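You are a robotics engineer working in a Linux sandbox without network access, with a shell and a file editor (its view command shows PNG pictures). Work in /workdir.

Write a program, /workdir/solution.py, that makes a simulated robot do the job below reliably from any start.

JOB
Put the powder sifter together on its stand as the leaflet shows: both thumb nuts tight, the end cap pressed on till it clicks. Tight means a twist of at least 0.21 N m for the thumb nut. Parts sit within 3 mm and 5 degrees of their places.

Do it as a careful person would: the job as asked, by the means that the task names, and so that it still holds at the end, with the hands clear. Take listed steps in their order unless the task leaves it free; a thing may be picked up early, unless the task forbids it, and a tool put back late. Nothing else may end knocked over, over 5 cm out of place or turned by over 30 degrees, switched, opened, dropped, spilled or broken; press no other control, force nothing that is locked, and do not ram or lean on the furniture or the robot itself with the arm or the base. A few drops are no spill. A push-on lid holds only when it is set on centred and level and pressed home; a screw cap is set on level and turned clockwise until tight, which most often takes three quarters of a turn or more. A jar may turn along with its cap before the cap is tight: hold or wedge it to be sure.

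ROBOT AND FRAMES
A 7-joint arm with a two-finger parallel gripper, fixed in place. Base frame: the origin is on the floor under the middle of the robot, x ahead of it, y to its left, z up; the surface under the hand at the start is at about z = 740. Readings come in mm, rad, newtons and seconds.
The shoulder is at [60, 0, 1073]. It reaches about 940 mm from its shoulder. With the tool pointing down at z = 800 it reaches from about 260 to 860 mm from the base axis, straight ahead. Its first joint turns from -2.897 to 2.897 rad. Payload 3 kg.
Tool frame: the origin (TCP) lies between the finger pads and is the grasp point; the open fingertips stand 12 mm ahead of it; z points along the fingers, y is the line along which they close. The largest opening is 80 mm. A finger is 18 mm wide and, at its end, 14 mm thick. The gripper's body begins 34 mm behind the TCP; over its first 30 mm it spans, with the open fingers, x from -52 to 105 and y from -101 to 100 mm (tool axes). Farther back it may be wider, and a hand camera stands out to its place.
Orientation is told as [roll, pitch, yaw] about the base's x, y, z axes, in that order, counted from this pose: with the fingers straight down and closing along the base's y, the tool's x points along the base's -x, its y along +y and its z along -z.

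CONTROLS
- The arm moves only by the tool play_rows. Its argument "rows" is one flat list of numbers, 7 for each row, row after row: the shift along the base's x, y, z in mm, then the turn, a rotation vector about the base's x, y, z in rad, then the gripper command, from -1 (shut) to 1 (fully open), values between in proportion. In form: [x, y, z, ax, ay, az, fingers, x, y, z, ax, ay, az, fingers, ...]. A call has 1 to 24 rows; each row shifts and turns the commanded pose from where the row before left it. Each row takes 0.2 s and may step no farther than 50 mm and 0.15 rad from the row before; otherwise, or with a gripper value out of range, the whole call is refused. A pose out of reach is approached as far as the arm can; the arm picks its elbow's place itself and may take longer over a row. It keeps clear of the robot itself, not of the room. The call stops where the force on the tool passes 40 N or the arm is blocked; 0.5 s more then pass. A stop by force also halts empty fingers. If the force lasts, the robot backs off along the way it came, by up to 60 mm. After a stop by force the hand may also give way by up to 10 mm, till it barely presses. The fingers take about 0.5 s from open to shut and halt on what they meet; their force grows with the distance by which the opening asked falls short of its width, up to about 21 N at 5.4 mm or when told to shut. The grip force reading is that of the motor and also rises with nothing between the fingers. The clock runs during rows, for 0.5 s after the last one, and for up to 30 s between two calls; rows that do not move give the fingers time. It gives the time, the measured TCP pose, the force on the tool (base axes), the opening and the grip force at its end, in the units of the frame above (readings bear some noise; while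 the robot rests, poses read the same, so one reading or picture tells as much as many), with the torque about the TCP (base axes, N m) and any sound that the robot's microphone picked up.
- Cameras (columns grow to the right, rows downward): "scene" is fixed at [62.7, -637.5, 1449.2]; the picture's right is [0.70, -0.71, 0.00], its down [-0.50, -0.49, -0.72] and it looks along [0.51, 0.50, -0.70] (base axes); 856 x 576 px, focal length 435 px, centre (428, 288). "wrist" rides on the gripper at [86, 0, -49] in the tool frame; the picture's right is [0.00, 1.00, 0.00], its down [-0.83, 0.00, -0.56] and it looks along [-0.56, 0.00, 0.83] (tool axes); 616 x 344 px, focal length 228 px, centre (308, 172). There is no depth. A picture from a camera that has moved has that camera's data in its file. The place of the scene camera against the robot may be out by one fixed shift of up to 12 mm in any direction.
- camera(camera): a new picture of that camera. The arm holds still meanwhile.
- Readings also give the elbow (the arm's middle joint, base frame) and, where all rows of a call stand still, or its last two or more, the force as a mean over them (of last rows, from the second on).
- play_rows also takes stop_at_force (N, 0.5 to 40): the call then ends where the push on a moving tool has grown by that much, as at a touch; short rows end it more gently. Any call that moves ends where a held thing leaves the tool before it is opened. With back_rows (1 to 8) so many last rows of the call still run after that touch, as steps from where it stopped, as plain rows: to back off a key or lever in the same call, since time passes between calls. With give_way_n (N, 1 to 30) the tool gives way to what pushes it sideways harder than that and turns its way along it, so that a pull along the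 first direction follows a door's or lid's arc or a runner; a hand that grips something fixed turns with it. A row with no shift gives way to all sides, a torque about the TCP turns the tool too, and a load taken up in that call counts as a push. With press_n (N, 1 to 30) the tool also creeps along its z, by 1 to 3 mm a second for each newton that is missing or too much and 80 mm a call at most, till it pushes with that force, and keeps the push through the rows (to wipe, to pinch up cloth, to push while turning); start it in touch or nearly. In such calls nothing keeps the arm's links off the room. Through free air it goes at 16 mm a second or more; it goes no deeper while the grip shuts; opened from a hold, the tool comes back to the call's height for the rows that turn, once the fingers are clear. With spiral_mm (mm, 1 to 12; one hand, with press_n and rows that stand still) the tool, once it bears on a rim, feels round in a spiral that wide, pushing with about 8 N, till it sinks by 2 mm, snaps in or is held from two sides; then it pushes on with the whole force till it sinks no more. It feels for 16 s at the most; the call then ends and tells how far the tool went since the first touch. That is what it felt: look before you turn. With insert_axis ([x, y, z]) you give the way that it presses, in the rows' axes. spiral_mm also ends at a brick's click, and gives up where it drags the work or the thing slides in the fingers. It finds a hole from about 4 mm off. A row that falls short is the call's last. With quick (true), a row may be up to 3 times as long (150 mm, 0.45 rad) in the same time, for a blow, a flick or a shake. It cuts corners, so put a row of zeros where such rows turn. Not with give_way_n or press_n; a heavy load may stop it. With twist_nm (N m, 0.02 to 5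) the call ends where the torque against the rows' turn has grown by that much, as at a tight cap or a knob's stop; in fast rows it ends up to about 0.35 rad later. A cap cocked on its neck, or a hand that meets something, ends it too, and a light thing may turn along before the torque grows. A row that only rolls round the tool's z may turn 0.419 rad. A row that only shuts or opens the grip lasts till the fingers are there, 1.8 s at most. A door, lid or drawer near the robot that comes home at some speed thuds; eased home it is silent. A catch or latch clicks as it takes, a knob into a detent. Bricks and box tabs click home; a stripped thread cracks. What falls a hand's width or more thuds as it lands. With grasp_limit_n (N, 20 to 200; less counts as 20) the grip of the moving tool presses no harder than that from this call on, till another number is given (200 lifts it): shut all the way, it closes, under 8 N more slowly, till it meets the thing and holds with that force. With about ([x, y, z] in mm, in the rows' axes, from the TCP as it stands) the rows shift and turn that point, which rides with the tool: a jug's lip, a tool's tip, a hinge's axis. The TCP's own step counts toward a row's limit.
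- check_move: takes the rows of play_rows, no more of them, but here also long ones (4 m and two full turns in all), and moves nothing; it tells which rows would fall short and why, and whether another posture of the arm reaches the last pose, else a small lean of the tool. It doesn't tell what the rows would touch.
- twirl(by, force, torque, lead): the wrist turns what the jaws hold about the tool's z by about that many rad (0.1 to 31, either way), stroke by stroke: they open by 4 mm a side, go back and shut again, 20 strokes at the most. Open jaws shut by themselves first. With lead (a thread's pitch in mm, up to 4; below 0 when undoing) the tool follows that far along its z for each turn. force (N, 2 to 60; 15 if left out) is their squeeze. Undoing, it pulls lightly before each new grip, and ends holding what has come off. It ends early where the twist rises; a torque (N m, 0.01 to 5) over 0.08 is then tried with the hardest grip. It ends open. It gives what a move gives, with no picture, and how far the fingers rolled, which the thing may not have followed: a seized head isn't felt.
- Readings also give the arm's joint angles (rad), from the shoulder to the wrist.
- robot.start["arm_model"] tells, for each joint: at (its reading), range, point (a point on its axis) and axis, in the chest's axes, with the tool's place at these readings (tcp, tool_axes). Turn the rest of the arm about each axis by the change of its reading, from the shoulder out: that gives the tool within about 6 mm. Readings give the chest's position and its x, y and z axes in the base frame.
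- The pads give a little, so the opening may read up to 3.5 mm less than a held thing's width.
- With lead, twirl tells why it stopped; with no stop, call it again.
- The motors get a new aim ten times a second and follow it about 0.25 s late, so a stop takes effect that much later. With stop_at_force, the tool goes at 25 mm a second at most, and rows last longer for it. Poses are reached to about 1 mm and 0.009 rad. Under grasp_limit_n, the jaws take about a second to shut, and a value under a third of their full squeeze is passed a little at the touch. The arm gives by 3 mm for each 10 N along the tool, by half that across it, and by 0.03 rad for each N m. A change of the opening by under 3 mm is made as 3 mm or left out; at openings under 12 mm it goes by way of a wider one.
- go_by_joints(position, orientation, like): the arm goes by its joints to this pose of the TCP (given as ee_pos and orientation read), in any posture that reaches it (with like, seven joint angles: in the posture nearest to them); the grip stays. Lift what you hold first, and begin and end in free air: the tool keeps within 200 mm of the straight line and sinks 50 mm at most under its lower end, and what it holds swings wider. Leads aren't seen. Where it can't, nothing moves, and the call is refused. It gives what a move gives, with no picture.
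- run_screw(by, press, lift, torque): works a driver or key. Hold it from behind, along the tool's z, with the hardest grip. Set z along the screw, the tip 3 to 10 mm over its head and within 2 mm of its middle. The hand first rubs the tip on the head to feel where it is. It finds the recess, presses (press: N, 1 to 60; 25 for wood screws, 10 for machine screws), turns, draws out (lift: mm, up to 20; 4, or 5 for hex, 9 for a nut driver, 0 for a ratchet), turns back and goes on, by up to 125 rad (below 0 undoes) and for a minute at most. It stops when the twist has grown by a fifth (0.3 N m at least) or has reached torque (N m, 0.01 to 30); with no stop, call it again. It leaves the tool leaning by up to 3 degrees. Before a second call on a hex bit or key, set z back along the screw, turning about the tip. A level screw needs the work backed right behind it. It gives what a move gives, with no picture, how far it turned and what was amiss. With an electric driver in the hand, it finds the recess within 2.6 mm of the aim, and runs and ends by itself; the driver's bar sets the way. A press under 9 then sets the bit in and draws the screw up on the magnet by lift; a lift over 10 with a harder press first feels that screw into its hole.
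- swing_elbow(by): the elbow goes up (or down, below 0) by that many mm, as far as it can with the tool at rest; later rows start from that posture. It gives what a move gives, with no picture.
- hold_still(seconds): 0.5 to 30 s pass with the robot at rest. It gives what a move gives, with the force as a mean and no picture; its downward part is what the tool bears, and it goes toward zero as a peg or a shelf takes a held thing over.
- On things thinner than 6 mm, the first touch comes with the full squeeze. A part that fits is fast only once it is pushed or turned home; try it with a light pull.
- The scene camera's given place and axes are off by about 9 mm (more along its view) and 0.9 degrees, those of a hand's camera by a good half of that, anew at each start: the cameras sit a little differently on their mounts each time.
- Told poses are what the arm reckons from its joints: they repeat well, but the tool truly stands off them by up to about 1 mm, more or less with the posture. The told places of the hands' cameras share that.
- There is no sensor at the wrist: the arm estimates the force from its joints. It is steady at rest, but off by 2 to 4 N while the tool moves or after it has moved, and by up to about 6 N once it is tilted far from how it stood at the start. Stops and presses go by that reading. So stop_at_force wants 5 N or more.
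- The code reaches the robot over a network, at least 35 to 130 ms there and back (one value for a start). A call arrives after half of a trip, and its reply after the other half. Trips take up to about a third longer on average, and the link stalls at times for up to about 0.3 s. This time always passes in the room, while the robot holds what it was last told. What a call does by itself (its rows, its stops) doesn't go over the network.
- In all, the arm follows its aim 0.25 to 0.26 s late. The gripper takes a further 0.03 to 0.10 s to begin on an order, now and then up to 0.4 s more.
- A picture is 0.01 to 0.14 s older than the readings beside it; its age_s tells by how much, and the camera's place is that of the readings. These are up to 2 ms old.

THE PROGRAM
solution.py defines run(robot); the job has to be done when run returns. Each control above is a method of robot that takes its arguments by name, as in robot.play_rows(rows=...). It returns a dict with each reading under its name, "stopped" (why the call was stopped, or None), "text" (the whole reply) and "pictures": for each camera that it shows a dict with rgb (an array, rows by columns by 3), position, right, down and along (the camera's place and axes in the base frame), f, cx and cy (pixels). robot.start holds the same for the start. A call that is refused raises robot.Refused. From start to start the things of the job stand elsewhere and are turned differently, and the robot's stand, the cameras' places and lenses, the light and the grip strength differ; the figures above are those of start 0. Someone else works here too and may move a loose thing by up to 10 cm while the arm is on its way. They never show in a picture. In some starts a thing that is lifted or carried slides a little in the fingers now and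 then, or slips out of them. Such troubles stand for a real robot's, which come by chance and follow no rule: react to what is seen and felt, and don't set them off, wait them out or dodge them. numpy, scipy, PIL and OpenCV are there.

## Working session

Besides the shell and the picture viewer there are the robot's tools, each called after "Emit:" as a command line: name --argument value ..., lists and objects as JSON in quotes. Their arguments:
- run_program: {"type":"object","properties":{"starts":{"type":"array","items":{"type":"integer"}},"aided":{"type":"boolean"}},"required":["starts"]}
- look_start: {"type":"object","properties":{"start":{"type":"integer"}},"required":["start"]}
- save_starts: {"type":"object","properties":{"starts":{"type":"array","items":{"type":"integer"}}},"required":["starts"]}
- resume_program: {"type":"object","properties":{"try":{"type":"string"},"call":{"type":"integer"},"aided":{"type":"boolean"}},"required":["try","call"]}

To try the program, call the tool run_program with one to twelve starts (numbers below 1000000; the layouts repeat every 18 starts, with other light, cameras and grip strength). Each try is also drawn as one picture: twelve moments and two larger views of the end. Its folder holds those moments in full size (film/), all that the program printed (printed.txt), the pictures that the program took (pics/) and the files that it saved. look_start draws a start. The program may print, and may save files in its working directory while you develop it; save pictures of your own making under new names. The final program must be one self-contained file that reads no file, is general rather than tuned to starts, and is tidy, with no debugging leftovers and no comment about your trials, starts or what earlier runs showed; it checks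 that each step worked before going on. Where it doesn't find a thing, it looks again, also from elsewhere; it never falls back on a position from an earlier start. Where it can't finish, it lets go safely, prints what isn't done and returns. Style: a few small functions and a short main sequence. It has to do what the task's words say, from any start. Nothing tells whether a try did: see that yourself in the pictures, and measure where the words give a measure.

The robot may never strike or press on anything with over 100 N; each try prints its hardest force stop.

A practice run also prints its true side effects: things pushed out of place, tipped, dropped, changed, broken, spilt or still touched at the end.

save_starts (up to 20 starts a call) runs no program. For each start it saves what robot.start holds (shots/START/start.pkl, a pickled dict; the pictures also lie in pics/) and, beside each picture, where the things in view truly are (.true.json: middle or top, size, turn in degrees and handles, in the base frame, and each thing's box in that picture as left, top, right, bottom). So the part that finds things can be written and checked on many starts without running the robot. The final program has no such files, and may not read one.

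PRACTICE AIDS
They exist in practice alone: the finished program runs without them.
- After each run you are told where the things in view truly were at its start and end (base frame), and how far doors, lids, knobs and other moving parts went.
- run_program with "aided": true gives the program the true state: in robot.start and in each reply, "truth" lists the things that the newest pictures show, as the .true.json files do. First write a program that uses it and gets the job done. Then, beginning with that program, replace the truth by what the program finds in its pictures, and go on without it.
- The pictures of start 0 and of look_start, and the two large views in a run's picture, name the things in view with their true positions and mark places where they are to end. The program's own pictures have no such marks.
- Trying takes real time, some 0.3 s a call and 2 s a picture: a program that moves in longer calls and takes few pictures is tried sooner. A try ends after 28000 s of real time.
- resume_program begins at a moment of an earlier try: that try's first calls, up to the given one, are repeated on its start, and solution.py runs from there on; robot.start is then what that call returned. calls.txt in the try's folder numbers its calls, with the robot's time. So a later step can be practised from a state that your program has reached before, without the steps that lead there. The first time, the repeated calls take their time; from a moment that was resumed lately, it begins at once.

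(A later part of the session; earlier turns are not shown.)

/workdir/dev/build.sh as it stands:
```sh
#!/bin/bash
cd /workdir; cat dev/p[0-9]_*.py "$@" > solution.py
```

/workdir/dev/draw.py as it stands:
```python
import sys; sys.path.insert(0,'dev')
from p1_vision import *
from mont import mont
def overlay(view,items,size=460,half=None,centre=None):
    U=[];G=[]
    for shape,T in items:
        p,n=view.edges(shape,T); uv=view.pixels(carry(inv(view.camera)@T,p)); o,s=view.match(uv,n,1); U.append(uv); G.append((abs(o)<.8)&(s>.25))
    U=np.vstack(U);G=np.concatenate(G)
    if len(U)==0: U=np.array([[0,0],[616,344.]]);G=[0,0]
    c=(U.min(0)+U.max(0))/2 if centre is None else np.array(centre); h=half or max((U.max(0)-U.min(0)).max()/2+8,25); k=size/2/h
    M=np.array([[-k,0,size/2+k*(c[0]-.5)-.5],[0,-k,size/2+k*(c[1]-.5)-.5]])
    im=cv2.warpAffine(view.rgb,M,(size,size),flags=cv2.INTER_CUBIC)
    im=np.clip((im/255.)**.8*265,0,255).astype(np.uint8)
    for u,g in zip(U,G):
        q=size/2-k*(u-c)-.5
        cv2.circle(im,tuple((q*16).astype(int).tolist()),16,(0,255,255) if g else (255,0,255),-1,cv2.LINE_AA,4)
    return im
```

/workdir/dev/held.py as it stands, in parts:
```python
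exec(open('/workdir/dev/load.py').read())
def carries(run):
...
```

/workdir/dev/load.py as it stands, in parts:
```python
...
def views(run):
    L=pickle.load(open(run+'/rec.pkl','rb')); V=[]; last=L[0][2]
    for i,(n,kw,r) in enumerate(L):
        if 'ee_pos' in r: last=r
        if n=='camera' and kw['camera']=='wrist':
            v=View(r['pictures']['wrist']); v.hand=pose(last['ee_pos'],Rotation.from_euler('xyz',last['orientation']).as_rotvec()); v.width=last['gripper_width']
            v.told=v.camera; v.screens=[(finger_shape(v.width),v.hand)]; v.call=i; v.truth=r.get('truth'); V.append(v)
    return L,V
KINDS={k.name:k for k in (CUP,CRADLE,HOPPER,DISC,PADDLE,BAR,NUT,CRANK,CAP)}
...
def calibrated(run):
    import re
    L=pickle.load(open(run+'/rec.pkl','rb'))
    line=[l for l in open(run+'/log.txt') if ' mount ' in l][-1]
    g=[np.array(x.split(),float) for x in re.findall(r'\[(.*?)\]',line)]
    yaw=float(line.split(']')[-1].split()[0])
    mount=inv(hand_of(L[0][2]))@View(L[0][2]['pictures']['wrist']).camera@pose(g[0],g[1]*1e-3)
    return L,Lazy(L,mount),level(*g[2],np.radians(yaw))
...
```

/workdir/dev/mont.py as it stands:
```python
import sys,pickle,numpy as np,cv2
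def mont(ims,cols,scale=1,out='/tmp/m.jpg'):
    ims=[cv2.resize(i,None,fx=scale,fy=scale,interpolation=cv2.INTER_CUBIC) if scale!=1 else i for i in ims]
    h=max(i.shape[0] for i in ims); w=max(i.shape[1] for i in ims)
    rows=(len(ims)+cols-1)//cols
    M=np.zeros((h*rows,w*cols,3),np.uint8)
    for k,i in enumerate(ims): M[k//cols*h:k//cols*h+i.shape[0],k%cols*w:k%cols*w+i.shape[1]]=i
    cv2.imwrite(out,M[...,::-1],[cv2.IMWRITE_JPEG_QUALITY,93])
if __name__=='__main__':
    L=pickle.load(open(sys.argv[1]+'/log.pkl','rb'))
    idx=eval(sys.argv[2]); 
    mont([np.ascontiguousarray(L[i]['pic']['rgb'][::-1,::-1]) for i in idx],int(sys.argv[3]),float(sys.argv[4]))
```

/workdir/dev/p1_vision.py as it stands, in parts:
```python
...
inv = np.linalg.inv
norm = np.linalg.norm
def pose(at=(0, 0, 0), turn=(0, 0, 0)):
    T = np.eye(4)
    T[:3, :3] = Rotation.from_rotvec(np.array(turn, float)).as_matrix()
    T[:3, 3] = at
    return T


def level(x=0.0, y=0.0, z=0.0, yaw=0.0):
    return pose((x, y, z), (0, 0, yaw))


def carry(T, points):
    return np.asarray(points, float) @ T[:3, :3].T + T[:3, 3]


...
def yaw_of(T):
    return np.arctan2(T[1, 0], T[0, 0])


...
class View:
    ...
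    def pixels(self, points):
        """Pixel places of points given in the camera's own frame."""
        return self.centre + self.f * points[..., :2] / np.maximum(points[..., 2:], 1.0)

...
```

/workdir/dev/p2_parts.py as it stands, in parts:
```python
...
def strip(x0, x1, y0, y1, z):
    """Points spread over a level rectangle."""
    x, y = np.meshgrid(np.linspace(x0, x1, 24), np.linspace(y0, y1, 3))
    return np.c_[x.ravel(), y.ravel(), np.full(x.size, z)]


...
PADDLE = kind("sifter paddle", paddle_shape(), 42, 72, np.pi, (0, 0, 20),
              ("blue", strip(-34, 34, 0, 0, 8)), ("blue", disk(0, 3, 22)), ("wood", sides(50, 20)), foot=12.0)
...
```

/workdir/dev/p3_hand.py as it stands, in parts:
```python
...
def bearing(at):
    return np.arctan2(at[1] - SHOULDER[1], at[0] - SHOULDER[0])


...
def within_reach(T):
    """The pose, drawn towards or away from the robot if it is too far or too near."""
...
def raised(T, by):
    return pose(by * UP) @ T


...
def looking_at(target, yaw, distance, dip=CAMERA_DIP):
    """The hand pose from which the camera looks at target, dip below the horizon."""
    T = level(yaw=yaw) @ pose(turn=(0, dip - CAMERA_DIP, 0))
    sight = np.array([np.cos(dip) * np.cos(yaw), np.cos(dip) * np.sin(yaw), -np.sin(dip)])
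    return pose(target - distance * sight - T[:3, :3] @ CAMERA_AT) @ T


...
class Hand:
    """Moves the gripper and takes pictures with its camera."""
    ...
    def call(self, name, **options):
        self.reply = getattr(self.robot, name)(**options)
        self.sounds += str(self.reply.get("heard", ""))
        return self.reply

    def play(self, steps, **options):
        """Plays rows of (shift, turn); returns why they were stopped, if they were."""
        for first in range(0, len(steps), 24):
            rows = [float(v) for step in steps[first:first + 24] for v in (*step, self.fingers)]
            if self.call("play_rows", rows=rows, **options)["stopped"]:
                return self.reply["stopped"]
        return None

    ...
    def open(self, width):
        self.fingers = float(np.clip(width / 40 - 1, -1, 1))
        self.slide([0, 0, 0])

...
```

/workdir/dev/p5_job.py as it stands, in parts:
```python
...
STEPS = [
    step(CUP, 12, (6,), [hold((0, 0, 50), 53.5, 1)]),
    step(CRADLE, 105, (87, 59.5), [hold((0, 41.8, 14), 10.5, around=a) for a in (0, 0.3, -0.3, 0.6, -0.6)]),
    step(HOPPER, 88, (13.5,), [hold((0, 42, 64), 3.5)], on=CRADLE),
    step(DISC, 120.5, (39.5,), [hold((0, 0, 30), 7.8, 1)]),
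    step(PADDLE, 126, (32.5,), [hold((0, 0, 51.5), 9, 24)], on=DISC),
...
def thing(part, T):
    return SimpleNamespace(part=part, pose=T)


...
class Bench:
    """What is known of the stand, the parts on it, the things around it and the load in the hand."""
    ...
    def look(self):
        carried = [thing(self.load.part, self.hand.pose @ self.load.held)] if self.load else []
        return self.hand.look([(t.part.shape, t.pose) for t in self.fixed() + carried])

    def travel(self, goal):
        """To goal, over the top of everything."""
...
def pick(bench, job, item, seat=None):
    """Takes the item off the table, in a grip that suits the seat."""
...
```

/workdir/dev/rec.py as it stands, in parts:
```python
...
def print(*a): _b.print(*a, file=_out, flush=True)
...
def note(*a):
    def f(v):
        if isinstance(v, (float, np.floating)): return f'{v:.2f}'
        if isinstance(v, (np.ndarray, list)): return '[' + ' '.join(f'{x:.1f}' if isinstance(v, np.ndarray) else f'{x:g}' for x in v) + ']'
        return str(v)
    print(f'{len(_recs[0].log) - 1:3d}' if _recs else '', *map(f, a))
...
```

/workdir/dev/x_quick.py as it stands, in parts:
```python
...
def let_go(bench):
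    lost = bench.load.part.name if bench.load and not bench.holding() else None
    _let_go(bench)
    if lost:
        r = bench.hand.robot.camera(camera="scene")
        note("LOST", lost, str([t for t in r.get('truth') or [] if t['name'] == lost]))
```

```bash
cd /workdir && cat > /tmp/sl.py <<'E'
exec(open('/workdir/dev/load.py').read())
for run in ['014_start59','015_start66','015_start67','015_start70','015_start72']:
    L=pickle.load(open('runs/'+run+'/rec.pkl','rb'))
    for i,(n,kw,r) in enumerate(L):
        if r.get('stopped') and 'left the tool' in r['stopped']:
            j=max(k for k in range(i) if L[k][0]=='play_rows' and L[k][1]['rows'][6]==-1 and L[k-1][0]=='play_rows' and L[k-1][1]['rows'][6]>-1)
            print(run,i,'grip at',L[j][2]['ee_pos'],L[j][2]['clock'],'slip at',r['ee_pos'],r['clock'],r['gripper_width'],r.get('heard'))
            print('   ',r['text'][:300].replace('\n',' | '))
E
python3 /tmp/sl.py; grep -h -A3 -B3 "LOST\|EMPTY" runs/01[2-5]_*/log.txt | cut -c1-200 | head -40
```

```text
014_start59 40 grip at [338.4, 596.3, 759.1] 119.6 slip at [415.0, 398.8, 979.2] 124.0 0.0 thud
    clock: 124.0 | ee_pos: [415.0, 398.8, 979.2] | orientation: [0.005, 0.37, 0.183] | ft_force: [-1.8, -0.9, 0.4] | wrist_torque: [0.18, 0.03, 0.11] | gripper_width: 0.0 | grip_force: 28.0 | joint angles: [1.169, 0.253, -0.421, 1.97, 0.316, 1.272, 0.417] | elbow: [150.2, 127.1, 1360.2] | joints allow a turn about the to
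015_start66 77 grip at [46.3, 779.5, 804.1] 154.2 slip at [200.1, 584.2, 1026.2] 158.8 0.0 thud
    clock: 158.8 | ee_pos: [200.1, 584.2, 1026.2] | orientation: [-0.012, 0.0, 2.475] | ft_force: [-0.6, 1.9, -0.7] | wrist_torque: [0.0, -0.01, -0.2] | gripper_width: 0.0 | grip_force: 25.3 | joint angles: [1.485, 0.195, -0.157, 1.941, 0.03, 0.997, -1.159] | elbow: [85.1, 140.1, 1367.2] | joints allow a turn about the t
015_start67 211 grip at [707.7, 177.4, 771.1] 329.2 slip at [707.6, 176.7, 936.8] 332.1 0.0 None
    clock: 332.1 | ee_pos: [707.6, 176.7, 936.8] | orientation: [0.003, -0.004, 0.526] | ft_force: [0.1, 0.0, 1.1] | wrist_torque: [-0.25, 0.15, -0.15] | gripper_width: 0.0 | grip_force: 15.2 | joint angles: [0.162, 0.513, 0.119, 1.705, -0.068, 0.925, -0.218] | elbow: [282.0, 45.9, 1308.0] | joints allow a turn about the
015_start70 141 grip at [763.8, 316.3, 754.5] 251.6 slip at [757.1, 318.7, 982.0] 255.2 0.0 thud
    clock: 255.2 | ee_pos: [757.1, 318.7, 982.0] | orientation: [0.0, 0.0, -0.349] | ft_force: [0.4, -0.7, 1.9] | wrist_torque: [0.3, 0.17, 0.07] | gripper_width: 0.0 | grip_force: 16.3 | joint angles: [0.604, 0.843, -0.3, 1.054, 0.234, 1.274, 0.681] | elbow: [311.0, 144.0, 1224.1] | joints allow a turn about the tool's 
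015_start72 57 grip at [809.5, -155.9, 752.4] 116.5 slip at [800.5, -163.0, 973.3] 119.7 0.0 None
    clock: 119.7 | ee_pos: [800.5, -163.0, 973.3] | orientation: [0.002, -0.004, 0.473] | ft_force: [0.0, 0.6, -1.0] | wrist_torque: [-0.1, -0.2, 0.03] | gripper_width: 0.0 | grip_force: 17.5 | joint angles: [-0.08, 0.794, -0.216, 1.147, 0.168, 1.215, -0.764] | elbow: [339.9, -40.1, 1236.8] | joints allow a turn about th
 44   grip 4.90 [0.0 41.8 14.0] gaps [12.9 21.9 47.9 47.9 76.1 56.1] twist 0.66 lean 0.00 stretch 687.47
 48   approach [-0.3 0.0 0.0] [791.4 -118.4 740.1] 0.92
 54   held [0.0 -0.3 -0.1] [-0.1 0.1 -0.1] [0.1 -0.3 -0.1] [-0.0 0.1 -0.0] 0.91 0.92 10.40 
 55   EMPTY 0.00 [810.1 -155.5 789.8] stopped in row 4: the held thing left the tool; the commanded pose is now the measured one
 56 TROUBLE the hopper cradle is not in the fingers
 77 survey 9 bar[ 567. -615.]0.96 crank[ 464. -528.]0.93 disc[ 316. -410.]0.89 cradle[ 793. -119.]0.87 cap[ 424. -452.]0.81 hopper[616. -90.]0.77 nut[ 413. -362.]0.72 paddle[ 352. -531.]0.67 nut[ 642.
 77   grip 4.87 [0.0 41.8 14.0] gaps [12.6 21.9 47.9 47.9 78.4 55.3] twist 0.63 lean 0.00 stretch 688.01
--
    let_go(bench)
    ~~~~~~^^^^^^^
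  File "solution.py", line 1207, in let_go
    note("LOST", lost, [t for t in r.get('truth') or [] if t['name'] == lost])
    ~~~~^^^^^^^^^^^^^^^^^^^^^^^^^^^^^^^^^^^^^^^^^^^^^^^^^^^^^^^^^^^^^^^^^^^^^^
  File "solution.py", line 1221, in note
    print(f'{len(_recs[0].log) - 1:3d}' if _recs else '', *map(f, a))
--
    let_go(bench)
    ~~~~~~^^^^^^^
  File "solution.py", line 1207, in let_go
    note("LOST", lost, [t for t in r.get('truth') or [] if t['name'] == lost])
    ~~~~^^^^^^^^^^^^^^^^^^^^^^^^^^^^^^^^^^^^^^^^^^^^^^^^^^^^^^^^^^^^^^^^^^^^^^
  File "solution.py", line 1221, in note
    print(f'{len(_recs[0].log) - 1:3d}' if _recs else '', *map(f, a))
--
    let_go(bench)
    ~~~~~~^^^^^^^
  File "solution.py", line 1207, in let_go
    note("LOST", lost, [t for t in r.get('truth') or [] if t['name'] == lost])
    ~~~~^^^^^^^^^^^^^^^^^^^^^^^^^^^^^^^^^^^^^^^^^^^^^^^^^^^^^^^^^^^^^^^^^^^^^^
  File "solution.py", line 1221, in note
    print(f'{len(_recs[0].log) - 1:3d}' if _recs else '', *map(f, a))
--
    let_go(bench)
    ~~~~~~^^^^^^^
  File "solution.py", line 1207, in let_go
    note("LOST", lost, [t for t in r.get('truth') or [] if t['name'] == lost])
    ~~~~^^^^^^^^^^^^^^^^^^^^^^^^^^^^^^^^^^^^^^^^^^^^^^^^^^^^^^^^^^^^^^^^^^^^^^
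  File "solution.py", line 1221, in note
    print(f'{len(_recs[0].log) - 1:3d}' if _recs else '', *map(f, a))
```

```bash
cd /workdir && cat > /tmp/sl.py <<'E'
exec(open('/workdir/dev/load.py').read())
for run,name in [('014_start59','end cap'),('015_start70','bridge bar')]:
    L=pickle.load(open('runs/'+run+'/rec.pkl','rb'))
    seen=None
    for i,(n,kw,r) in enumerate(L):
        for t in r.get('truth') or []:
            if t['name']==name:
                s=(tuple(t['centre']),t['yaw'],t['tilt'])
                if s!=seen: print(i,t)
                seen=s
E
python3 /tmp/sl.py; cat dev/draw.py; du -sh runs; df -h /workdir | tail -1
```

```text
0 {'name': 'end cap', 'centre': [337.0, 597.0, 748.0], 'size': [18.0, 18.0, 15.0], 'yaw': -93.0, 'tilt': 0, 'foot_top_z': [740.0, 755.0]}
37 {'name': 'end cap', 'centre': [338.0, 597.0, 748.0], 'size': [18.0, 18.0, 15.0], 'yaw': -93.0, 'tilt': 0, 'foot_top_z': [740.0, 755.0]}
38 {'name': 'end cap', 'centre': [338.0, 596.0, 782.0], 'size': [18.0, 18.0, 15.0], 'yaw': -93.0, 'tilt': 0, 'foot_top_z': [775.0, 790.0]}
40 {'name': 'end cap', 'centre': [415.0, 445.0, 750.0], 'size': [18.0, 18.0, 15.0], 'yaw': -131.0, 'tilt': 85, 'foot_top_z': [738.0, 762.0]}
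41 {'name': 'end cap', 'centre': [417.0, 442.0, 749.0], 'size': [18.0, 18.0, 15.0], 'yaw': -130.0, 'tilt': 90, 'foot_top_z': [738.0, 760.0]}
0 {'name': 'bridge bar', 'centre': [787.0, 306.0, 746.0], 'size': [186.0, 24.0, 12.0], 'yaw': -22.0, 'tilt': 0, 'foot_top_z': [740.0, 752.0]}
138 {'name': 'bridge bar', 'centre': [787.0, 307.0, 746.0], 'size': [186.0, 24.0, 12.0], 'yaw': -23.0, 'tilt': 0, 'foot_top_z': [740.0, 752.0]}
139 {'name': 'bridge bar', 'centre': [786.0, 307.0, 781.0], 'size': [186.0, 24.0, 12.0], 'yaw': -23.0, 'tilt': 0, 'foot_top_z': [775.0, 788.0]}
141 {'name': 'bridge bar', 'centre': [789.0, 317.0, 752.0], 'size': [186.0, 24.0, 12.0], 'yaw': -14.0, 'tilt': 90, 'foot_top_z': [740.0, 764.0]}
import sys; sys.path.insert(0,'dev')
from p1_vision import *
from mont import mont
def overlay(view,items,size=460,half=None,centre=None):
    U=[];G=[]
    for shape,T in items:
        p,n=view.edges(shape,T); uv=view.pixels(carry(inv(view.camera)@T,p)); o,s=view.match(uv,n,1); U.append(uv); G.append((abs(o)<.8)&(s>.25))
    U=np.vstack(U);G=np.concatenate(G)
    if len(U)==0: U=np.array([[0,0],[616,344.]]);G=[0,0]
    c=(U.min(0)+U.max(0))/2 if centre is None else np.array(centre); h=half or max((U.max(0)-U.min(0)).max()/2+8,25); k=size/2/h
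    M=np.array([[-k,0,size/2+k*(c[0]-.5)-.5],[0,-k,size/2+k*(c[1]-.5)-.5]])
    im=cv2.warpAffine(view.rgb,M,(size,size),flags=cv2.INTER_CUBIC)
    im=np.clip((im/255.)**.8*265,0,255).astype(np.uint8)
    for u,g in zip(U,G):
        q=size/2-k*(u-c)-.5
        cv2.circle(im,tuple((q*16).astype(int).tolist()),16,(0,255,255) if g else (255,0,255),-1,cv2.LINE_AA,4)
    return im
1.9G	runs
/dev/vda        252G  3.3G   78G   5% /
```

```bash
cd /workdir && cat > dev/x_drop.py <<'E'


def run(robot):
    bench = Bench(Hand(robot)); hand = bench.hand
    rng = np.random.default_rng(int(abs(robot.start['ee_pos'][0]) * 1000 + robot.start['pictures']['wrist']['rgb'].sum() % 1000))
    done = []
    for job in STEPS:
        try:
            seat = bench.stand @ job.seat
            item = next(t for t in bench.loose if t.part is job.part and not any(t is d for d in done))
            pick(bench, job, item, None)
            start = hand.pose
            goal = level(*seat[:2, 3], 1000, yaw_of(start) + rng.uniform(-.5, .5)) @ pose(turn=(rng.normal(0, .12), rng.normal(0, .12), 0))
            steps = hand.steps([within_reach(raised(start, 985 - start[2, 3])), goal], 40)
            k = rng.integers(1, max(len(steps) - 3, 3))
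            rows = [float(v) for i, s in enumerate(steps[:k + 3]) for v in (*s, -1 if i < k else min(bench.load.width / 40 - 1 + .4, 1))]
            hand.call("play_rows", rows=rows[:24 * 7]); hand.fingers = 1.0
            bench.load = None
            r = hand.call("hold_still", seconds=2)
            r = robot.camera(camera="scene")
            ts = [t for t in r['truth'] if t['name'] == job.part.name]
            others = [t for t in bench.loose if t.part is job.part]
            if others and ts: ts = [max(ts, key=lambda t: norm(np.array(t['centre'][:2]) - others[0].pose[:2, 3]))]
            if not ts:
                note("DROP", job.part.name, k, "unseen"); continue
            t = ts[0]
            note("DROP", job.part.name, k, len(steps), carry(inv(bench.stand), t['centre']), t['tilt'], t['foot_top_z'], 'flew', norm(np.array(t['centre'][:2]) - hand.pose[:2, 3]))
            new = thing(job.part, level(*t['centre'][:2], t['foot_top_z'][0], np.radians(t['yaw']))); bench.loose.append(new); done.append(new)
            c = np.array(t['centre'], float)
            if c[2] > 730 and (t['tilt'] > 3 or t['foot_top_z'][0] > 742):
                for sw, d, dip in ((0, 400, 72), (0, 220, 60), (1.3, 220, 60), (2.6, 220, 60)):
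                    bench.travel(within_reach(looking_at(c, bearing(c) + sw, d, np.radians(dip)))); bench.look()
                note("PICS", job.part.name)
        except (Trouble, StopIteration) as e:
            note("TROUBLE", e); let_go(bench)
E
dev/build.sh dev/x_drop.py dev/rec.py
```

```text
(no output)
```

Emit:
run_program --starts '[73,74,75,76,77,78,79,80,81,82,83,84]' --aided true

```text
start 73: the program ran to its end; ended at 235 s after 161 calls; force stops 0; side effects: sf cradle was dropped, not set down; sf bridge was dropped, not set down; sf cup was dropped, not set down; picture: runs/016_start73/film.png
truly, at the start (base frame, mm): catch cup middle [421.0, 673.0, 770.0], turned -94.0 degrees; hopper cradle middle [255.0, 817.0, 746.0], turned -38.0 degrees; sifter hopper middle [89.0, 770.0, 776.0], turned 24.0 degrees; sieve disc middle [504.0, 587.0, 759.0], turned -55.0 degrees; sifter paddle middle [672.0, 343.0, 788.0], turned -74.0 degrees; bridge bar middle [600.0, 495.0, 746.0], turned -124.0 degrees; sifter crank middle [460.0, 332.0, 759.0], turned -121.0 degrees; thumb nut middle [136.0, 523.0, 748.0], turned 13.0 degrees; thumb nut middle [268.0, 391.0, 748.0], turned -84.0 degrees; end cap middle [644.0, 407.0, 748.0], turned -45.0 degrees
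truly, at the end (base frame, mm): catch cup middle [452.0, 765.0, 768.0], turned -18.0 degrees; hopper cradle middle [251.0, 827.0, 746.0], turned -41.0 degrees; sifter hopper middle [89.0, 770.0, 776.0], turned 25.0 degrees; sieve disc middle [504.0, 586.0, 759.0], turned -55.0 degrees; sifter paddle middle [671.0, 345.0, 788.0], turned -75.0 degrees; bridge bar middle [539.0, 501.0, 746.0], turned -121.0 degrees; sifter crank middle [473.0, 467.0, 759.0], turned -103.0 degrees; thumb nut middle [137.0, 523.0, 748.0], turned 13.0 degrees; thumb nut middle [270.0, 392.0, 748.0], turned -84.0 degrees; end cap middle [540.0, 453.0, 748.0], turned -42.0 degrees; peg block middle [671.0, 345.0, 754.0], turned -73.0 degrees; leaflet middle [621.0, 812.0, 873.0], turned -42.0 degrees

start 74: the program ran to its end; ended at 258 s after 168 calls; force stops 1, the hardest at 40 N; side effects: sf hopper was dropped, not set down; sf cup was dropped, not set down; sf cradle was dropped, not set down; sf bridge was dropped, not set down; sf gauze was dropped, not set down; picture: runs/016_start74/film.png
truly, at the start (base frame, mm): catch cup middle [92.0, 491.0, 770.0], turned 50.0 degrees; hopper cradle middle [181.0, 752.0, 746.0], turned 117.0 degrees; sifter hopper middle [67.0, 637.0, 776.0], turned 27.0 degrees; sieve disc middle [525.0, 399.0, 759.0], turned -21.0 degrees; sifter paddle middle [466.0, 183.0, 788.0], turned -79.0 degrees; bridge bar middle [617.0, 426.0, 746.0], turned 136.0 degrees; sifter crank middle [428.0, 627.0, 759.0], turned -49.0 degrees; thumb nut middle [342.0, 569.0, 748.0], turned 159.0 degrees; thumb nut middle [184.0, 594.0, 748.0], turned -95.0 degrees; end cap middle [315.0, 313.0, 748.0], turned -143.0 degrees
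truly, at the end (base frame, mm): catch cup middle [94.0, 493.0, 770.0], turned 43.0 degrees; hopper cradle middle [249.0, 636.0, 746.0], turned 117.0 degrees; sifter hopper middle [172.0, 522.0, 782.0], turned 38.0 degrees; sieve disc middle [438.0, 421.0, 759.0], turned -11.0 degrees; sifter paddle middle [469.0, 179.0, 788.0], turned -96.0 degrees; bridge bar middle [618.0, 426.0, 746.0], turned 136.0 degrees; sifter crank middle [420.0, 648.0, 759.0], turned -40.0 degrees; thumb nut middle [345.0, 567.0, 748.0], turned 159.0 degrees; thumb nut middle [190.0, 730.0, 748.0], turned 35.0 degrees; end cap middle [315.0, 315.0, 748.0], turned -143.0 degrees; peg block middle [468.0, 180.0, 754.0], turned -79.0 degrees

start 75: the program ran to its end; ended at 272 s after 174 calls; force stops 1, the hardest at 40 N; side effects: sf hopper was dropped, not set down; sf cradle was dropped, not set down; sf bridge was dropped, not set down; picture: runs/016_start75/film.png
truly, at the start (base frame, mm): catch cup middle [418.0, 542.0, 770.0], turned -122.0 degrees; hopper cradle middle [230.0, 729.0, 746.0], turned 177.0 degrees; sifter hopper middle [91.0, 636.0, 776.0], turned 146.0 degrees; sieve disc middle [454.0, 396.0, 759.0], turned 65.0 degrees; sifter paddle middle [515.0, 271.0, 788.0], turned -50.0 degrees; bridge bar middle [618.0, 309.0, 746.0], turned 152.0 degrees; sifter crank middle [401.0, 300.0, 759.0], turned 45.0 degrees; thumb nut middle [318.0, 265.0, 748.0], turned 37.0 degrees; thumb nut middle [363.0, 362.0, 748.0], turned 169.0 degrees; end cap middle [160.0, 435.0, 748.0], turned 35.0 degrees; peg block middle [515.0, 271.0, 754.0], turned -50.0 degrees
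truly, at the end (base frame, mm): catch cup middle [435.0, 546.0, 770.0], turned -122.0 degrees; hopper cradle middle [251.0, 670.0, 753.0], turned -175.0 degrees; sifter hopper middle [91.0, 635.0, 776.0], turned 148.0 degrees; sieve disc middle [454.0, 397.0, 759.0], turned 65.0 degrees; bridge bar middle [515.0, 424.0, 746.0], turned -44.0 degrees; thumb nut middle [320.0, 266.0, 748.0], turned 36.0 degrees; end cap middle [164.0, 444.0, 748.0], turned 32.0 degrees; leaflet middle [507.0, 813.0, 873.0], turned -33.0 degrees

start 76: the program ran to its end; ended at 259 s after 166 calls; force stops 0; side effects: sf nut0 on the floor; sf gauze was dropped, not set down; sf bridge was dropped, not set down; sf hopper was dropped, not set down; sf cup was dropped, not set down; picture: runs/016_start76/film.png
truly, at the start (base frame, mm): catch cup middle [18.0, 748.0, 770.0], turned 135.0 degrees; hopper cradle middle [379.0, 700.0, 746.0], turned 123.0 degrees; sifter hopper middle [205.0, 691.0, 776.0], turned -132.0 degrees; sieve disc middle [328.0, 387.0, 759.0], turned 71.0 degrees; sifter paddle middle [498.0, 208.0, 788.0], turned -61.0 degrees; bridge bar middle [560.0, 503.0, 746.0], turned 37.0 degrees; sifter crank middle [430.0, 330.0, 759.0], turned -158.0 degrees; thumb nut middle [177.0, 567.0, 748.0], turned 151.0 degrees; thumb nut middle [222.0, 596.0, 748.0], turned -128.0 degrees; end cap middle [467.0, 544.0, 748.0], turned 16.0 degrees
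truly, at the end (base frame, mm): catch cup middle [-82.0, 921.0, 768.0], turned -45.0 degrees; hopper cradle middle [375.0, 695.0, 746.0], turned 126.0 degrees; sifter hopper middle [79.0, 889.0, 776.0], turned -49.0 degrees; sieve disc middle [325.0, 383.0, 759.0], turned 70.0 degrees; sifter paddle middle [498.0, 207.0, 788.0], turned -68.0 degrees; bridge bar middle [559.0, 504.0, 746.0], turned 37.0 degrees; sifter crank middle [426.0, 336.0, 759.0], turned -156.0 degrees; thumb nut middle [228.0, 605.0, 748.0], turned -126.0 degrees; end cap middle [470.0, 544.0, 748.0], turned 16.0 degrees; leaflet middle [636.0, 764.0, 873.0], turned -50.0 degrees; peg block middle [499.0, 208.0, 754.0], turned -61.0 degrees

start 77: the program ran to its end; ended at 246 s after 156 calls; force stops 0; side effects: sf gauze was dropped, not set down; sf hopper was dropped, not set down; sf cup was dropped, not set down; picture: runs/016_start77/film.png
truly, at the start (base frame, mm): catch cup middle [216.0, 406.0, 770.0], turned 173.0 degrees; hopper cradle middle [351.0, 693.0, 746.0], turned -45.0 degrees; sifter hopper middle [121.0, 678.0, 776.0], turned 131.0 degrees; sieve disc middle [364.0, 268.0, 759.0], turned 9.0 degrees; sifter paddle middle [537.0, 267.0, 788.0], turned -43.0 degrees; bridge bar middle [498.0, 561.0, 746.0], turned -81.0 degrees; sifter crank middle [567.0, 391.0, 759.0], turned -55.0 degrees; thumb nut middle [73.0, 753.0, 748.0], turned 131.0 degrees; thumb nut middle [383.0, 372.0, 748.0], turned 53.0 degrees; end cap middle [338.0, 597.0, 748.0], turned -93.0 degrees; peg block middle [537.0, 267.0, 754.0], turned -43.0 degrees
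truly, at the end (base frame, mm): catch cup middle [226.0, 414.0, 770.0], turned 173.0 degrees; hopper cradle middle [354.0, 697.0, 746.0], turned -40.0 degrees; sifter hopper middle [121.0, 674.0, 776.0], turned 131.0 degrees; sieve disc middle [363.0, 276.0, 759.0], turned 8.0 degrees; sifter paddle middle [435.0, 363.0, 748.0], turned -36.0 degrees; bridge bar middle [501.0, 562.0, 746.0], turned -81.0 degrees; sifter crank middle [565.0, 399.0, 759.0], turned -49.0 degrees; thumb nut middle [71.0, 748.0, 748.0], turned 121.0 degrees; thumb nut middle [386.0, 373.0, 748.0], turned 53.0 degrees; end cap middle [338.0, 596.0, 748.0], turned -92.0 degrees; leaflet middle [527.0, 833.0, 873.0], turned -49.0 degrees; peg block middle [537.0, 267.0, 754.0], turned -43.0 degrees

start 78: the program ran to its end; ended at 315 s after 197 calls; force stops 0; side effects: sf hopper was dropped, not set down; sf cradle was dropped, not set down; sf bridge was dropped, not set down; picture: runs/016_start78/film.png
truly, at the start (base frame, mm): catch cup middle [176.0, 517.0, 770.0], turned 179.0 degrees; hopper cradle middle [229.0, 723.0, 746.0], turned -50.0 degrees; sifter hopper middle [51.0, 666.0, 776.0], turned -109.0 degrees; sieve disc middle [511.0, 486.0, 759.0], turned 171.0 degrees; sifter paddle middle [453.0, 265.0, 788.0], turned -14.0 degrees; bridge bar middle [694.0, 418.0, 746.0], turned 173.0 degrees; sifter crank middle [432.0, 666.0, 759.0], turned -36.0 degrees; thumb nut middle [189.0, 424.0, 748.0], turned 80.0 degrees; thumb nut middle [532.0, 371.0, 748.0], turned 19.0 degrees; end cap middle [327.0, 301.0, 748.0], turned 141.0 degrees
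truly, at the end (base frame, mm): catch cup middle [182.0, 528.0, 770.0], turned 179.0 degrees; hopper cradle middle [248.0, 670.0, 752.0], turned -52.0 degrees; sifter hopper middle [48.0, 668.0, 776.0], turned -109.0 degrees; sieve disc middle [511.0, 487.0, 759.0], turned 171.0 degrees; sifter paddle middle [452.0, 266.0, 788.0], turned -13.0 degrees; bridge bar middle [593.0, 435.0, 749.0], turned 175.0 degrees; sifter crank middle [432.0, 668.0, 759.0], turned -36.0 degrees; thumb nut middle [190.0, 426.0, 748.0], turned 81.0 degrees; thumb nut middle [533.0, 371.0, 748.0], turned 19.0 degrees; end cap middle [333.0, 302.0, 748.0], turned 142.0 degrees; peg block middle [452.0, 265.0, 754.0], turned -14.0 degrees

start 79: the program ran to its end; ended at 281 s after 177 calls; force stops 1, the hardest at 40 N; side effects: sf cup was dropped, not set down; sf cradle was dropped, not set down; sf bridge was dropped, not set down; sf hopper was dropped, not set down; picture: runs/016_start79/film.png
truly, at the start (base frame, mm): catch cup middle [263.0, 378.0, 770.0], turned -90.0 degrees; hopper cradle middle [359.0, 671.0, 746.0], turned 159.0 degrees; sifter hopper middle [181.0, 464.0, 776.0], turned -80.0 degrees; sieve disc middle [396.0, 254.0, 759.0], turned 29.0 degrees; sifter paddle middle [572.0, 336.0, 788.0], turned -80.0 degrees; bridge bar middle [621.0, 448.0, 746.0], turned -55.0 degrees; sifter crank middle [458.0, 193.0, 759.0], turned -142.0 degrees; thumb nut middle [149.0, 754.0, 748.0], turned 39.0 degrees; thumb nut middle [521.0, 410.0, 748.0], turned 27.0 degrees; end cap middle [613.0, 217.0, 748.0], turned 2.0 degrees
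truly, at the end (base frame, mm): catch cup middle [290.0, 398.0, 770.0], turned -89.0 degrees; hopper cradle middle [404.0, 590.0, 746.0], turned 130.0 degrees; sifter hopper middle [198.0, 466.0, 776.0], turned -78.0 degrees; sieve disc middle [398.0, 257.0, 759.0], turned 29.0 degrees; sifter paddle middle [486.0, 376.0, 748.0], turned 85.0 degrees; bridge bar middle [540.0, 457.0, 752.0], turned -48.0 degrees; sifter crank middle [458.0, 195.0, 759.0], turned -142.0 degrees; thumb nut middle [149.0, 755.0, 748.0], turned 39.0 degrees; thumb nut middle [510.0, 398.0, 748.0], turned 46.0 degrees; end cap middle [596.0, 215.0, 749.0], turned 106.0 degrees; peg block middle [572.0, 336.0, 754.0], turned -80.0 degrees; sealed citric acid tub middle [969.0, 417.0, 804.0], turned -45.0 degrees

start 80: the program ran to its end; ended at 311 s after 187 calls; force stops 1, the hardest at 40 N; side effects: none; picture: runs/016_start80/film.png
truly, at the start (base frame, mm): catch cup middle [200.0, 364.0, 770.0], turned 141.0 degrees; hopper cradle middle [256.0, 612.0, 746.0], turned 18.0 degrees; sifter hopper middle [73.0, 511.0, 776.0], turned 135.0 degrees; sieve disc middle [727.0, 245.0, 759.0], turned -12.0 degrees; sifter paddle middle [494.0, 256.0, 788.0], turned -32.0 degrees; bridge bar middle [621.0, 373.0, 746.0], turned 131.0 degrees; sifter crank middle [491.0, 526.0, 759.0], turned 81.0 degrees; thumb nut middle [313.0, 281.0, 748.0], turned -65.0 degrees; thumb nut middle [420.0, 556.0, 748.0], turned 38.0 degrees; end cap middle [599.0, 151.0, 748.0], turned -25.0 degrees
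truly, at the end (base frame, mm): catch cup middle [200.0, 504.0, 768.0], turned 164.0 degrees; hopper cradle middle [256.0, 612.0, 746.0], turned 18.0 degrees; sifter hopper middle [63.0, 505.0, 776.0], turned 135.0 degrees; sieve disc middle [717.0, 248.0, 759.0], turned -11.0 degrees; sifter paddle middle [406.0, 304.0, 748.0], turned 152.0 degrees; bridge bar middle [550.0, 397.0, 746.0], turned 129.0 degrees; sifter crank middle [491.0, 526.0, 759.0], turned 80.0 degrees; thumb nut middle [313.0, 282.0, 748.0], turned -64.0 degrees; thumb nut middle [422.0, 557.0, 748.0], turned 38.0 degrees; end cap middle [596.0, 151.0, 748.0], turned -25.0 degrees; peg block middle [494.0, 255.0, 754.0], turned -33.0 degrees; sealed citric acid tub middle [933.0, 382.0, 804.0], turned -45.0 degrees

start 81: the program ran to its end; ended at 301 s after 197 calls; force stops 0; side effects: none; picture: runs/016_start81/film.png
truly, at the start (base frame, mm): catch cup middle [75.0, 577.0, 770.0], turned 123.0 degrees; hopper cradle middle [179.0, 773.0, 746.0], turned -43.0 degrees; sifter hopper middle [-3.0, 688.0, 776.0], turned 171.0 degrees; sieve disc middle [465.0, 491.0, 759.0], turned 121.0 degrees; sifter paddle middle [425.0, 133.0, 788.0], turned -35.0 degrees; bridge bar middle [668.0, 243.0, 746.0], turned 64.0 degrees; sifter crank middle [399.0, 597.0, 759.0], turned -155.0 degrees; thumb nut middle [95.0, 485.0, 748.0], turned -171.0 degrees; thumb nut middle [333.0, 675.0, 748.0], turned 146.0 degrees; end cap middle [507.0, 395.0, 748.0], turned 32.0 degrees
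truly, at the end (base frame, mm): catch cup middle [129.0, 656.0, 768.0], turned 146.0 degrees; hopper cradle middle [172.0, 841.0, 746.0], turned -42.0 degrees; sifter hopper middle [-2.0, 690.0, 776.0], turned 172.0 degrees; sieve disc middle [467.0, 493.0, 759.0], turned 122.0 degrees; sifter paddle middle [423.0, 131.0, 788.0], turned -35.0 degrees; sifter crank middle [450.0, 574.0, 759.0], turned -118.0 degrees; thumb nut middle [95.0, 485.0, 748.0], turned -171.0 degrees; thumb nut middle [334.0, 676.0, 748.0], turned 146.0 degrees; end cap middle [498.0, 444.0, 747.0], turned -3.0 degrees; leaflet middle [521.0, 692.0, 873.0], turned -45.0 degrees; peg block middle [423.0, 130.0, 754.0], turned -36.0 degrees; sealed citric acid tub middle [898.0, 418.0, 804.0], turned -45.0 degrees

start 82: the program ran to its end; ended at 293 s after 168 calls; force stops 1, the hardest at 40 N; side effects: sf gauze was dropped, not set down; sf hopper was dropped, not set down; sf bridge was dropped, not set down; sf cup was dropped, not set down; picture: runs/016_start82/film.png
truly, at the start (base frame, mm): catch cup middle [41.0, 575.0, 770.0], turned -126.0 degrees; hopper cradle middle [248.0, 759.0, 746.0], turned 163.0 degrees; sifter hopper middle [69.0, 848.0, 776.0], turned 22.0 degrees; sieve disc middle [317.0, 369.0, 759.0], turned -50.0 degrees; sifter paddle middle [488.0, 285.0, 788.0], turned -46.0 degrees; bridge bar middle [495.0, 433.0, 746.0], turned -47.0 degrees; sifter crank middle [402.0, 596.0, 759.0], turned -90.0 degrees; thumb nut middle [111.0, 602.0, 748.0], turned 51.0 degrees; thumb nut middle [153.0, 533.0, 748.0], turned -118.0 degrees; end cap middle [387.0, 451.0, 748.0], turned -163.0 degrees
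truly, at the end (base frame, mm): hopper cradle middle [276.0, 790.0, 746.0], turned 163.0 degrees; sifter hopper middle [151.0, 981.0, 780.0], turned 113.0 degrees; sieve disc middle [320.0, 363.0, 759.0], turned -53.0 degrees; sifter paddle middle [386.0, 484.0, 748.0], turned -37.0 degrees; bridge bar middle [459.0, 516.0, 746.0], turned -24.0 degrees; sifter crank middle [402.0, 597.0, 759.0], turned -93.0 degrees; thumb nut middle [109.0, 607.0, 748.0], turned 51.0 degrees; thumb nut middle [343.0, 454.0, 748.0], turned 31.0 degrees; end cap middle [388.0, 441.0, 748.0], turned -163.0 degrees; peg block middle [487.0, 285.0, 754.0], turned -46.0 degrees; leaflet middle [442.0, 888.0, 873.0], turned -45.0 degrees

start 83: the program ran to its end; ended at 264 s after 176 calls; force stops 0; side effects: sf hopper was dropped, not set down; sf cup was dropped, not set down; sf cradle was dropped, not set down; sf bridge was dropped, not set down; picture: runs/016_start83/film.png
truly, at the start (base frame, mm): catch cup middle [22.0, 573.0, 770.0], turned 2.0 degrees; hopper cradle middle [171.0, 693.0, 746.0], turned -118.0 degrees; sifter hopper middle [74.0, 827.0, 776.0], turned -90.0 degrees; sieve disc middle [427.0, 543.0, 759.0], turned -53.0 degrees; sifter paddle middle [467.0, 223.0, 788.0], turned -57.0 degrees; bridge bar middle [611.0, 307.0, 746.0], turned 98.0 degrees; sifter crank middle [180.0, 365.0, 759.0], turned -75.0 degrees; thumb nut middle [342.0, 597.0, 748.0], turned -96.0 degrees; thumb nut middle [281.0, 305.0, 748.0], turned -122.0 degrees; end cap middle [527.0, 141.0, 748.0], turned -165.0 degrees
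truly, at the end (base frame, mm): catch cup middle [-47.0, 621.0, 768.0], turned 52.0 degrees; hopper cradle middle [164.0, 690.0, 746.0], turned -154.0 degrees; sifter hopper middle [357.0, 575.0, 776.0], turned -124.0 degrees; sieve disc middle [434.0, 540.0, 759.0], turned -54.0 degrees; sifter paddle middle [406.0, 305.0, 776.0], turned -52.0 degrees; bridge bar middle [600.0, 313.0, 746.0], turned 97.0 degrees; sifter crank middle [184.0, 367.0, 759.0], turned -75.0 degrees; thumb nut middle [278.0, 307.0, 748.0], turned -122.0 degrees; end cap middle [563.0, -24.0, 749.0], turned -107.0 degrees; peg block middle [467.0, 223.0, 754.0], turned -57.0 degrees

start 84: the program ran to its end; ended at 280 s after 175 calls; force stops 0; side effects: sf hopper was dropped, not set down; sf cradle was dropped, not set down; sf bridge was dropped, not set down; sf gauze was dropped, not set down; picture: runs/016_start84/film.png
truly, at the start (base frame, mm): catch cup middle [105.0, 508.0, 770.0], turned -119.0 degrees; hopper cradle middle [240.0, 812.0, 746.0], turned -49.0 degrees; sifter hopper middle [47.0, 822.0, 776.0], turned 129.0 degrees; sieve disc middle [320.0, 272.0, 759.0], turned -32.0 degrees; sifter paddle middle [540.0, 262.0, 788.0], turned -35.0 degrees; bridge bar middle [639.0, 451.0, 746.0], turned 25.0 degrees; sifter crank middle [501.0, 529.0, 759.0], turned -122.0 degrees; thumb nut middle [192.0, 454.0, 748.0], turned 162.0 degrees; thumb nut middle [376.0, 604.0, 748.0], turned -57.0 degrees; end cap middle [321.0, 386.0, 748.0], turned -57.0 degrees
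truly, at the end (base frame, mm): catch cup middle [90.0, 500.0, 770.0], turned -172.0 degrees; hopper cradle middle [239.0, 814.0, 746.0], turned -47.0 degrees; sifter hopper middle [157.0, 745.0, 776.0], turned 132.0 degrees; sieve disc middle [320.0, 371.0, 767.0], turned -37.0 degrees; sifter paddle middle [439.0, 343.0, 776.0], turned -19.0 degrees; bridge bar middle [488.0, 390.0, 753.0], turned 27.0 degrees; sifter crank middle [479.0, 628.0, 759.0], turned -140.0 degrees; thumb nut middle [378.0, 605.0, 748.0], turned -57.0 degrees; end cap middle [322.0, 410.0, 747.0], turned -55.0 degrees; peg block middle [540.0, 263.0, 754.0], turned -35.0 degrees; leaflet middle [493.0, 800.0, 873.0], turned -46.0 degrees
```

```bash
cd /workdir && grep -h DROP runs/016_*/log.txt | sed 's/^ *[0-9]* DROP //' | sort -s -k1,2 | awk '{print}' | cut -c1-110 | grep -v "\] 0 \[740 " ; grep -h DROP runs/016_*/log.txt | wc -l; grep TROUBLE runs/016_*/log.txt | cut -c1-200; cat > /tmp/fs.py <<'E'
import pickle,glob,sys
for run in sorted(glob.glob(sys.argv[1])):
    L=pickle.load(open(run+'/rec.pkl','rb'))
    for i,(n,kw,r) in enumerate(L):
        if r.get('stopped') and n=='play_rows' and 'stop_at_force' not in kw and 'left the tool' not in r['stopped']: print(run,i,r['ee_pos'],r['orientation'],r['ft_force'],r['stopped'][:200])
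E
python3 /tmp/fs.py 'runs/016_*'
```

```text
bridge bar 11 15 [235.7 83.7 5.8] 180 [740 752] flew 210.51
bridge bar 7 15 [231.9 147.7 9.3] 4 [740 758] flew 86.40
bridge bar 7 12 [128.6 125.3 12.4] 90 [740 764] flew 104.70
bridge bar 5 16 [423.2 117.1 5.9] 180 [740 752] flew 122.34
bridge bar 9 13 [189.3 41.1 12.7] 174 [740 766] flew 158.45
catch cup 3 8 [-101.4 230.1 26.8] 90 [734 801] flew 174.29
catch cup 10 16 [-278.8 -66.4 28.3] 90 [732 803] flew 171.00
catch cup 1 10 [-144.7 -32.3 28.1] 90 [731 804] flew 82.16
catch cup 1 11 [-252.2 25.7 27.9] 90 [731 804] flew 95.83
catch cup 6 10 [-202.6 -386.2 -711.4] 90 [-3 58] flew 403.31
catch cup 6 13 [-302.0 -124.1 28.4] 90 [729 806] flew 180.72
end cap 1 14 [339.1 -6.5 9.4] 90 [738 760] flew 16.96
end cap 1 11 [158.8 135.9 6.9] 180 [740 755] flew 50.21
end cap 7 17 [585.5 -147.7 9.4] 90 [738 760] flew 347.18
hopper cradle 8 14 [-156.6 88.0 11.6] 172 [735 769] flew 76.81
hopper cradle 6 12 [-125.0 71.9 12.8] 8 [740 765] flew 39.56
hopper cradle 6 12 [-178.1 69.0 12.3] 8 [735 769] flew 81.82
hopper cradle 7 12 [-198.3 74.7 6.4] 180 [740 752] flew 144.09
sieve disc 7 11 [84.0 -91.2 26.7] 13 [736 798] flew 86.88
sifter crank 3 12 [284.0 -92.5 9.8] 97 [736 763] flew 82.13
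sifter hopper 7 12 [-127.5 -39.9 41.6] 32 [726 838] flew 58.16
sifter hopper 8 13 [-331.0 168.7 40.6] 49 [713 847] flew 303.80
sifter hopper 9 13 [15.9 129.4 36.4] 180 [740 812] flew 133.41
sifter paddle 2 14 [350.2 87.2 46.8] 0 [752 824] flew 34.37
sifter paddle 3 13 [325.0 -72.3 47.6] 0 [752 824] flew 78.31
sifter paddle 8 13 [196.4 -61.1 7.8] 90 [734 762] flew 133.14
sifter paddle 4 13 [326.0 -130.7 48.3] 0 [752 824] flew 117.62
sifter paddle 9 14 [220.4 -15.5 8.5] 89 [740 756] flew 149.05
sifter paddle 4 11 [252.1 -71.5 48.3] 0 [752 824] flew 111.49
sifter paddle 7 11 [147.6 29.9 8.4] 97 [727 769] flew 116.20
sifter paddle 4 10 [142.4 -27.7 8.1] 89 [740 756] flew 36.55
sifter paddle 3 13 [326.6 -138.7 47.9] 0 [752 824] flew 79.95
sifter paddle 9 14 [149.9 36.2 9.6] 100 [728 770] flew 88.76
thumb nut 5 9 [156.2 -371.1 -686.3] 180 [46 62] flew 412.22
110
runs/016_start74/log.txt: 72 TROUBLE the arm was stopped on its way (stopped in row 14: the force on the tool passed its limit at 40 N (the readings are from after the stop); the commanded pose is now
runs/016_start74/log.txt:139 TROUBLE the thumb nut is not where it was seen
runs/016_start75/log.txt: 50 TROUBLE the arm was stopped on its way (stopped in row 16: the force on the tool passed its limit at 40 N (the readings are from after the stop); the commanded pose is now
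runs/016_start75/log.txt:136 TROUBLE the hand cannot get at the thumb nut
runs/016_start76/log.txt:133 TROUBLE the thumb nut is not where it was seen
runs/016_start76/log.txt:137 TROUBLE the thumb nut is not where it was seen
runs/016_start77/log.txt:114 TROUBLE the thumb nut is not in the fingers
runs/016_start79/log.txt:100 TROUBLE the arm was stopped on its way (stopped in row 7: the force on the tool passed its limit at 40 N (the readings are from after the stop); the commanded pose is now 
runs/016_start79/log.txt:138 TROUBLE 
runs/016_start80/log.txt: 56 TROUBLE the arm was stopped on its way (stopped in row 14: the force on the tool passed its limit at 40 N (the readings are from after the stop); the commanded pose is now
runs/016_start81/log.txt: 61 TROUBLE the hopper cradle is not where it was seen
runs/016_start82/log.txt:107 TROUBLE the arm was stopped on its way (stopped in row 7: the force on the tool passed its limit at 40 N (the readings are from after the stop); the commanded pose is now 
runs/016_start82/log.txt:166 TROUBLE the end cap is not where it was seen
runs/016_start83/log.txt:140 TROUBLE the hand cannot get at the thumb nut
runs/016_start84/log.txt:173 TROUBLE the end cap is not where it was seen
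runs/016_start74 72 [191.0, 542.0, 943.6] [0.01, 0.068, -2.319] [-1.8, 0.6, 1.3] stopped in row 14: the force on the tool passed its limit at 40 N (the readings are from after the stop); the commanded pose is now the measured one
runs/016_start75 50 [275.0, 656.1, 897.9] [0.002, 0.071, 2.594] [-0.5, -1.2, 2.0] stopped in row 16: the force on the tool passed its limit at 40 N (the readings are from after the stop); the commanded pose is now the measured one
runs/016_start79 100 [467.2, 356.9, 908.4] [0.009, 0.07, 0.725] [2.0, -0.1, -0.4] stopped in row 7: the force on the tool passed its limit at 40 N (the readings are from after the stop); the commanded pose is now the measured one
runs/016_start80 56 [218.9, 523.3, 914.1] [0.002, 0.072, -2.381] [-1.0, -1.0, 0.6] stopped in row 14: the force on the tool passed its limit at 40 N (the readings are from after the stop); the commanded pose is now the measured one
runs/016_start82 107 [370.5, 463.5, 897.8] [0.003, 0.073, 0.975] [-0.3, -0.4, 4.3] stopped in row 7: the force on the tool passed its limit at 40 N (the readings are from after the stop); the commanded pose is now the measured one
```

```bash
cd /workdir && cat dev/mont.py && cat > dev/fallen.py <<'E'
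exec(open('/workdir/dev/load.py').read())
def cases(pattern='runs/016_*'):
    for run in sorted(glob.glob(pattern)):
        lines=open(run+'/log.txt').read().split('\n'); got=None
        for k,l in enumerate(lines):
            if ' DROP ' in l and 'unseen' not in l:
                c=int(l[:3]); name=l[9:].split('[')[0].rsplit(' ',3)[0]
                if got is None: got=calibrated(run)
                L,D,stand=got
                end=int(lines[k+1][:3]) if lines[k+1].strip() else len(L)
                if not ('PICS' in lines[k+1] or 'arm was stopped' in lines[k+1]): continue
                calls=[i for i in range(c+1,end+1) if L[i][0]=='camera']
                at=carry(stand,np.array(l.split('[')[1].split(']')[0].split(),float))
                t=min((t for t in L[c][2]['truth'] if t['name']==name),key=lambda t:norm(t['centre']-at))
                t2=[u for i in calls for u in (L[i][2].get('truth') or []) if u['name']==name and norm(np.array(u['centre'])-t['centre'])<60]
                if calls: yield run,KINDS[name],(t2[-1] if t2 else t),D,calls,stand
E
cat > /tmp/v.py <<'E'
exec(open('/workdir/dev/fallen.py').read())
ims=[]
for run,part,t,D,calls,stand in cases():
    if part is PADDLE and t['foot_top_z'][0]==752: continue
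    v=D[calls[min(1,len(calls)-1)]]; uv=v.pixels(carry(inv(v.camera),t['centre'])); h=int(max(part.radius*1.5,40))
    im=cv2.resize(cv2.getRectSubPix(v.rgb,(2*h,2*h),tuple(map(float,uv))),(200,200),interpolation=cv2.INTER_CUBIC)
    cv2.putText(im,f"{run[-2:]} {t['tilt']} n{len(calls)}",(3,14),0,.5,(255,255,0),1); ims.append(im)
while len(ims)%8: ims.append(0*im)
cv2.imwrite('/tmp/m.jpg',np.vstack([np.hstack(ims[i:i+8]) for i in range(0,len(ims),8)])[...,::-1])
E
python3 /tmp/v.py
```

```text
import sys,pickle,numpy as np,cv2
def mont(ims,cols,scale=1,out='/tmp/m.jpg'):
    ims=[cv2.resize(i,None,fx=scale,fy=scale,interpolation=cv2.INTER_CUBIC) if scale!=1 else i for i in ims]
    h=max(i.shape[0] for i in ims); w=max(i.shape[1] for i in ims)
    rows=(len(ims)+cols-1)//cols
    M=np.zeros((h*rows,w*cols,3),np.uint8)
    for k,i in enumerate(ims): M[k//cols*h:k//cols*h+i.shape[0],k%cols*w:k%cols*w+i.shape[1]]=i
    cv2.imwrite(out,M[...,::-1],[cv2.IMWRITE_JPEG_QUALITY,93])
if __name__=='__main__':
    L=pickle.load(open(sys.argv[1]+'/log.pkl','rb'))
    idx=eval(sys.argv[2]); 
    mont([np.ascontiguousarray(L[i]['pic']['rgb'][::-1,::-1]) for i in idx],int(sys.argv[3]),float(sys.argv[4]))
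```

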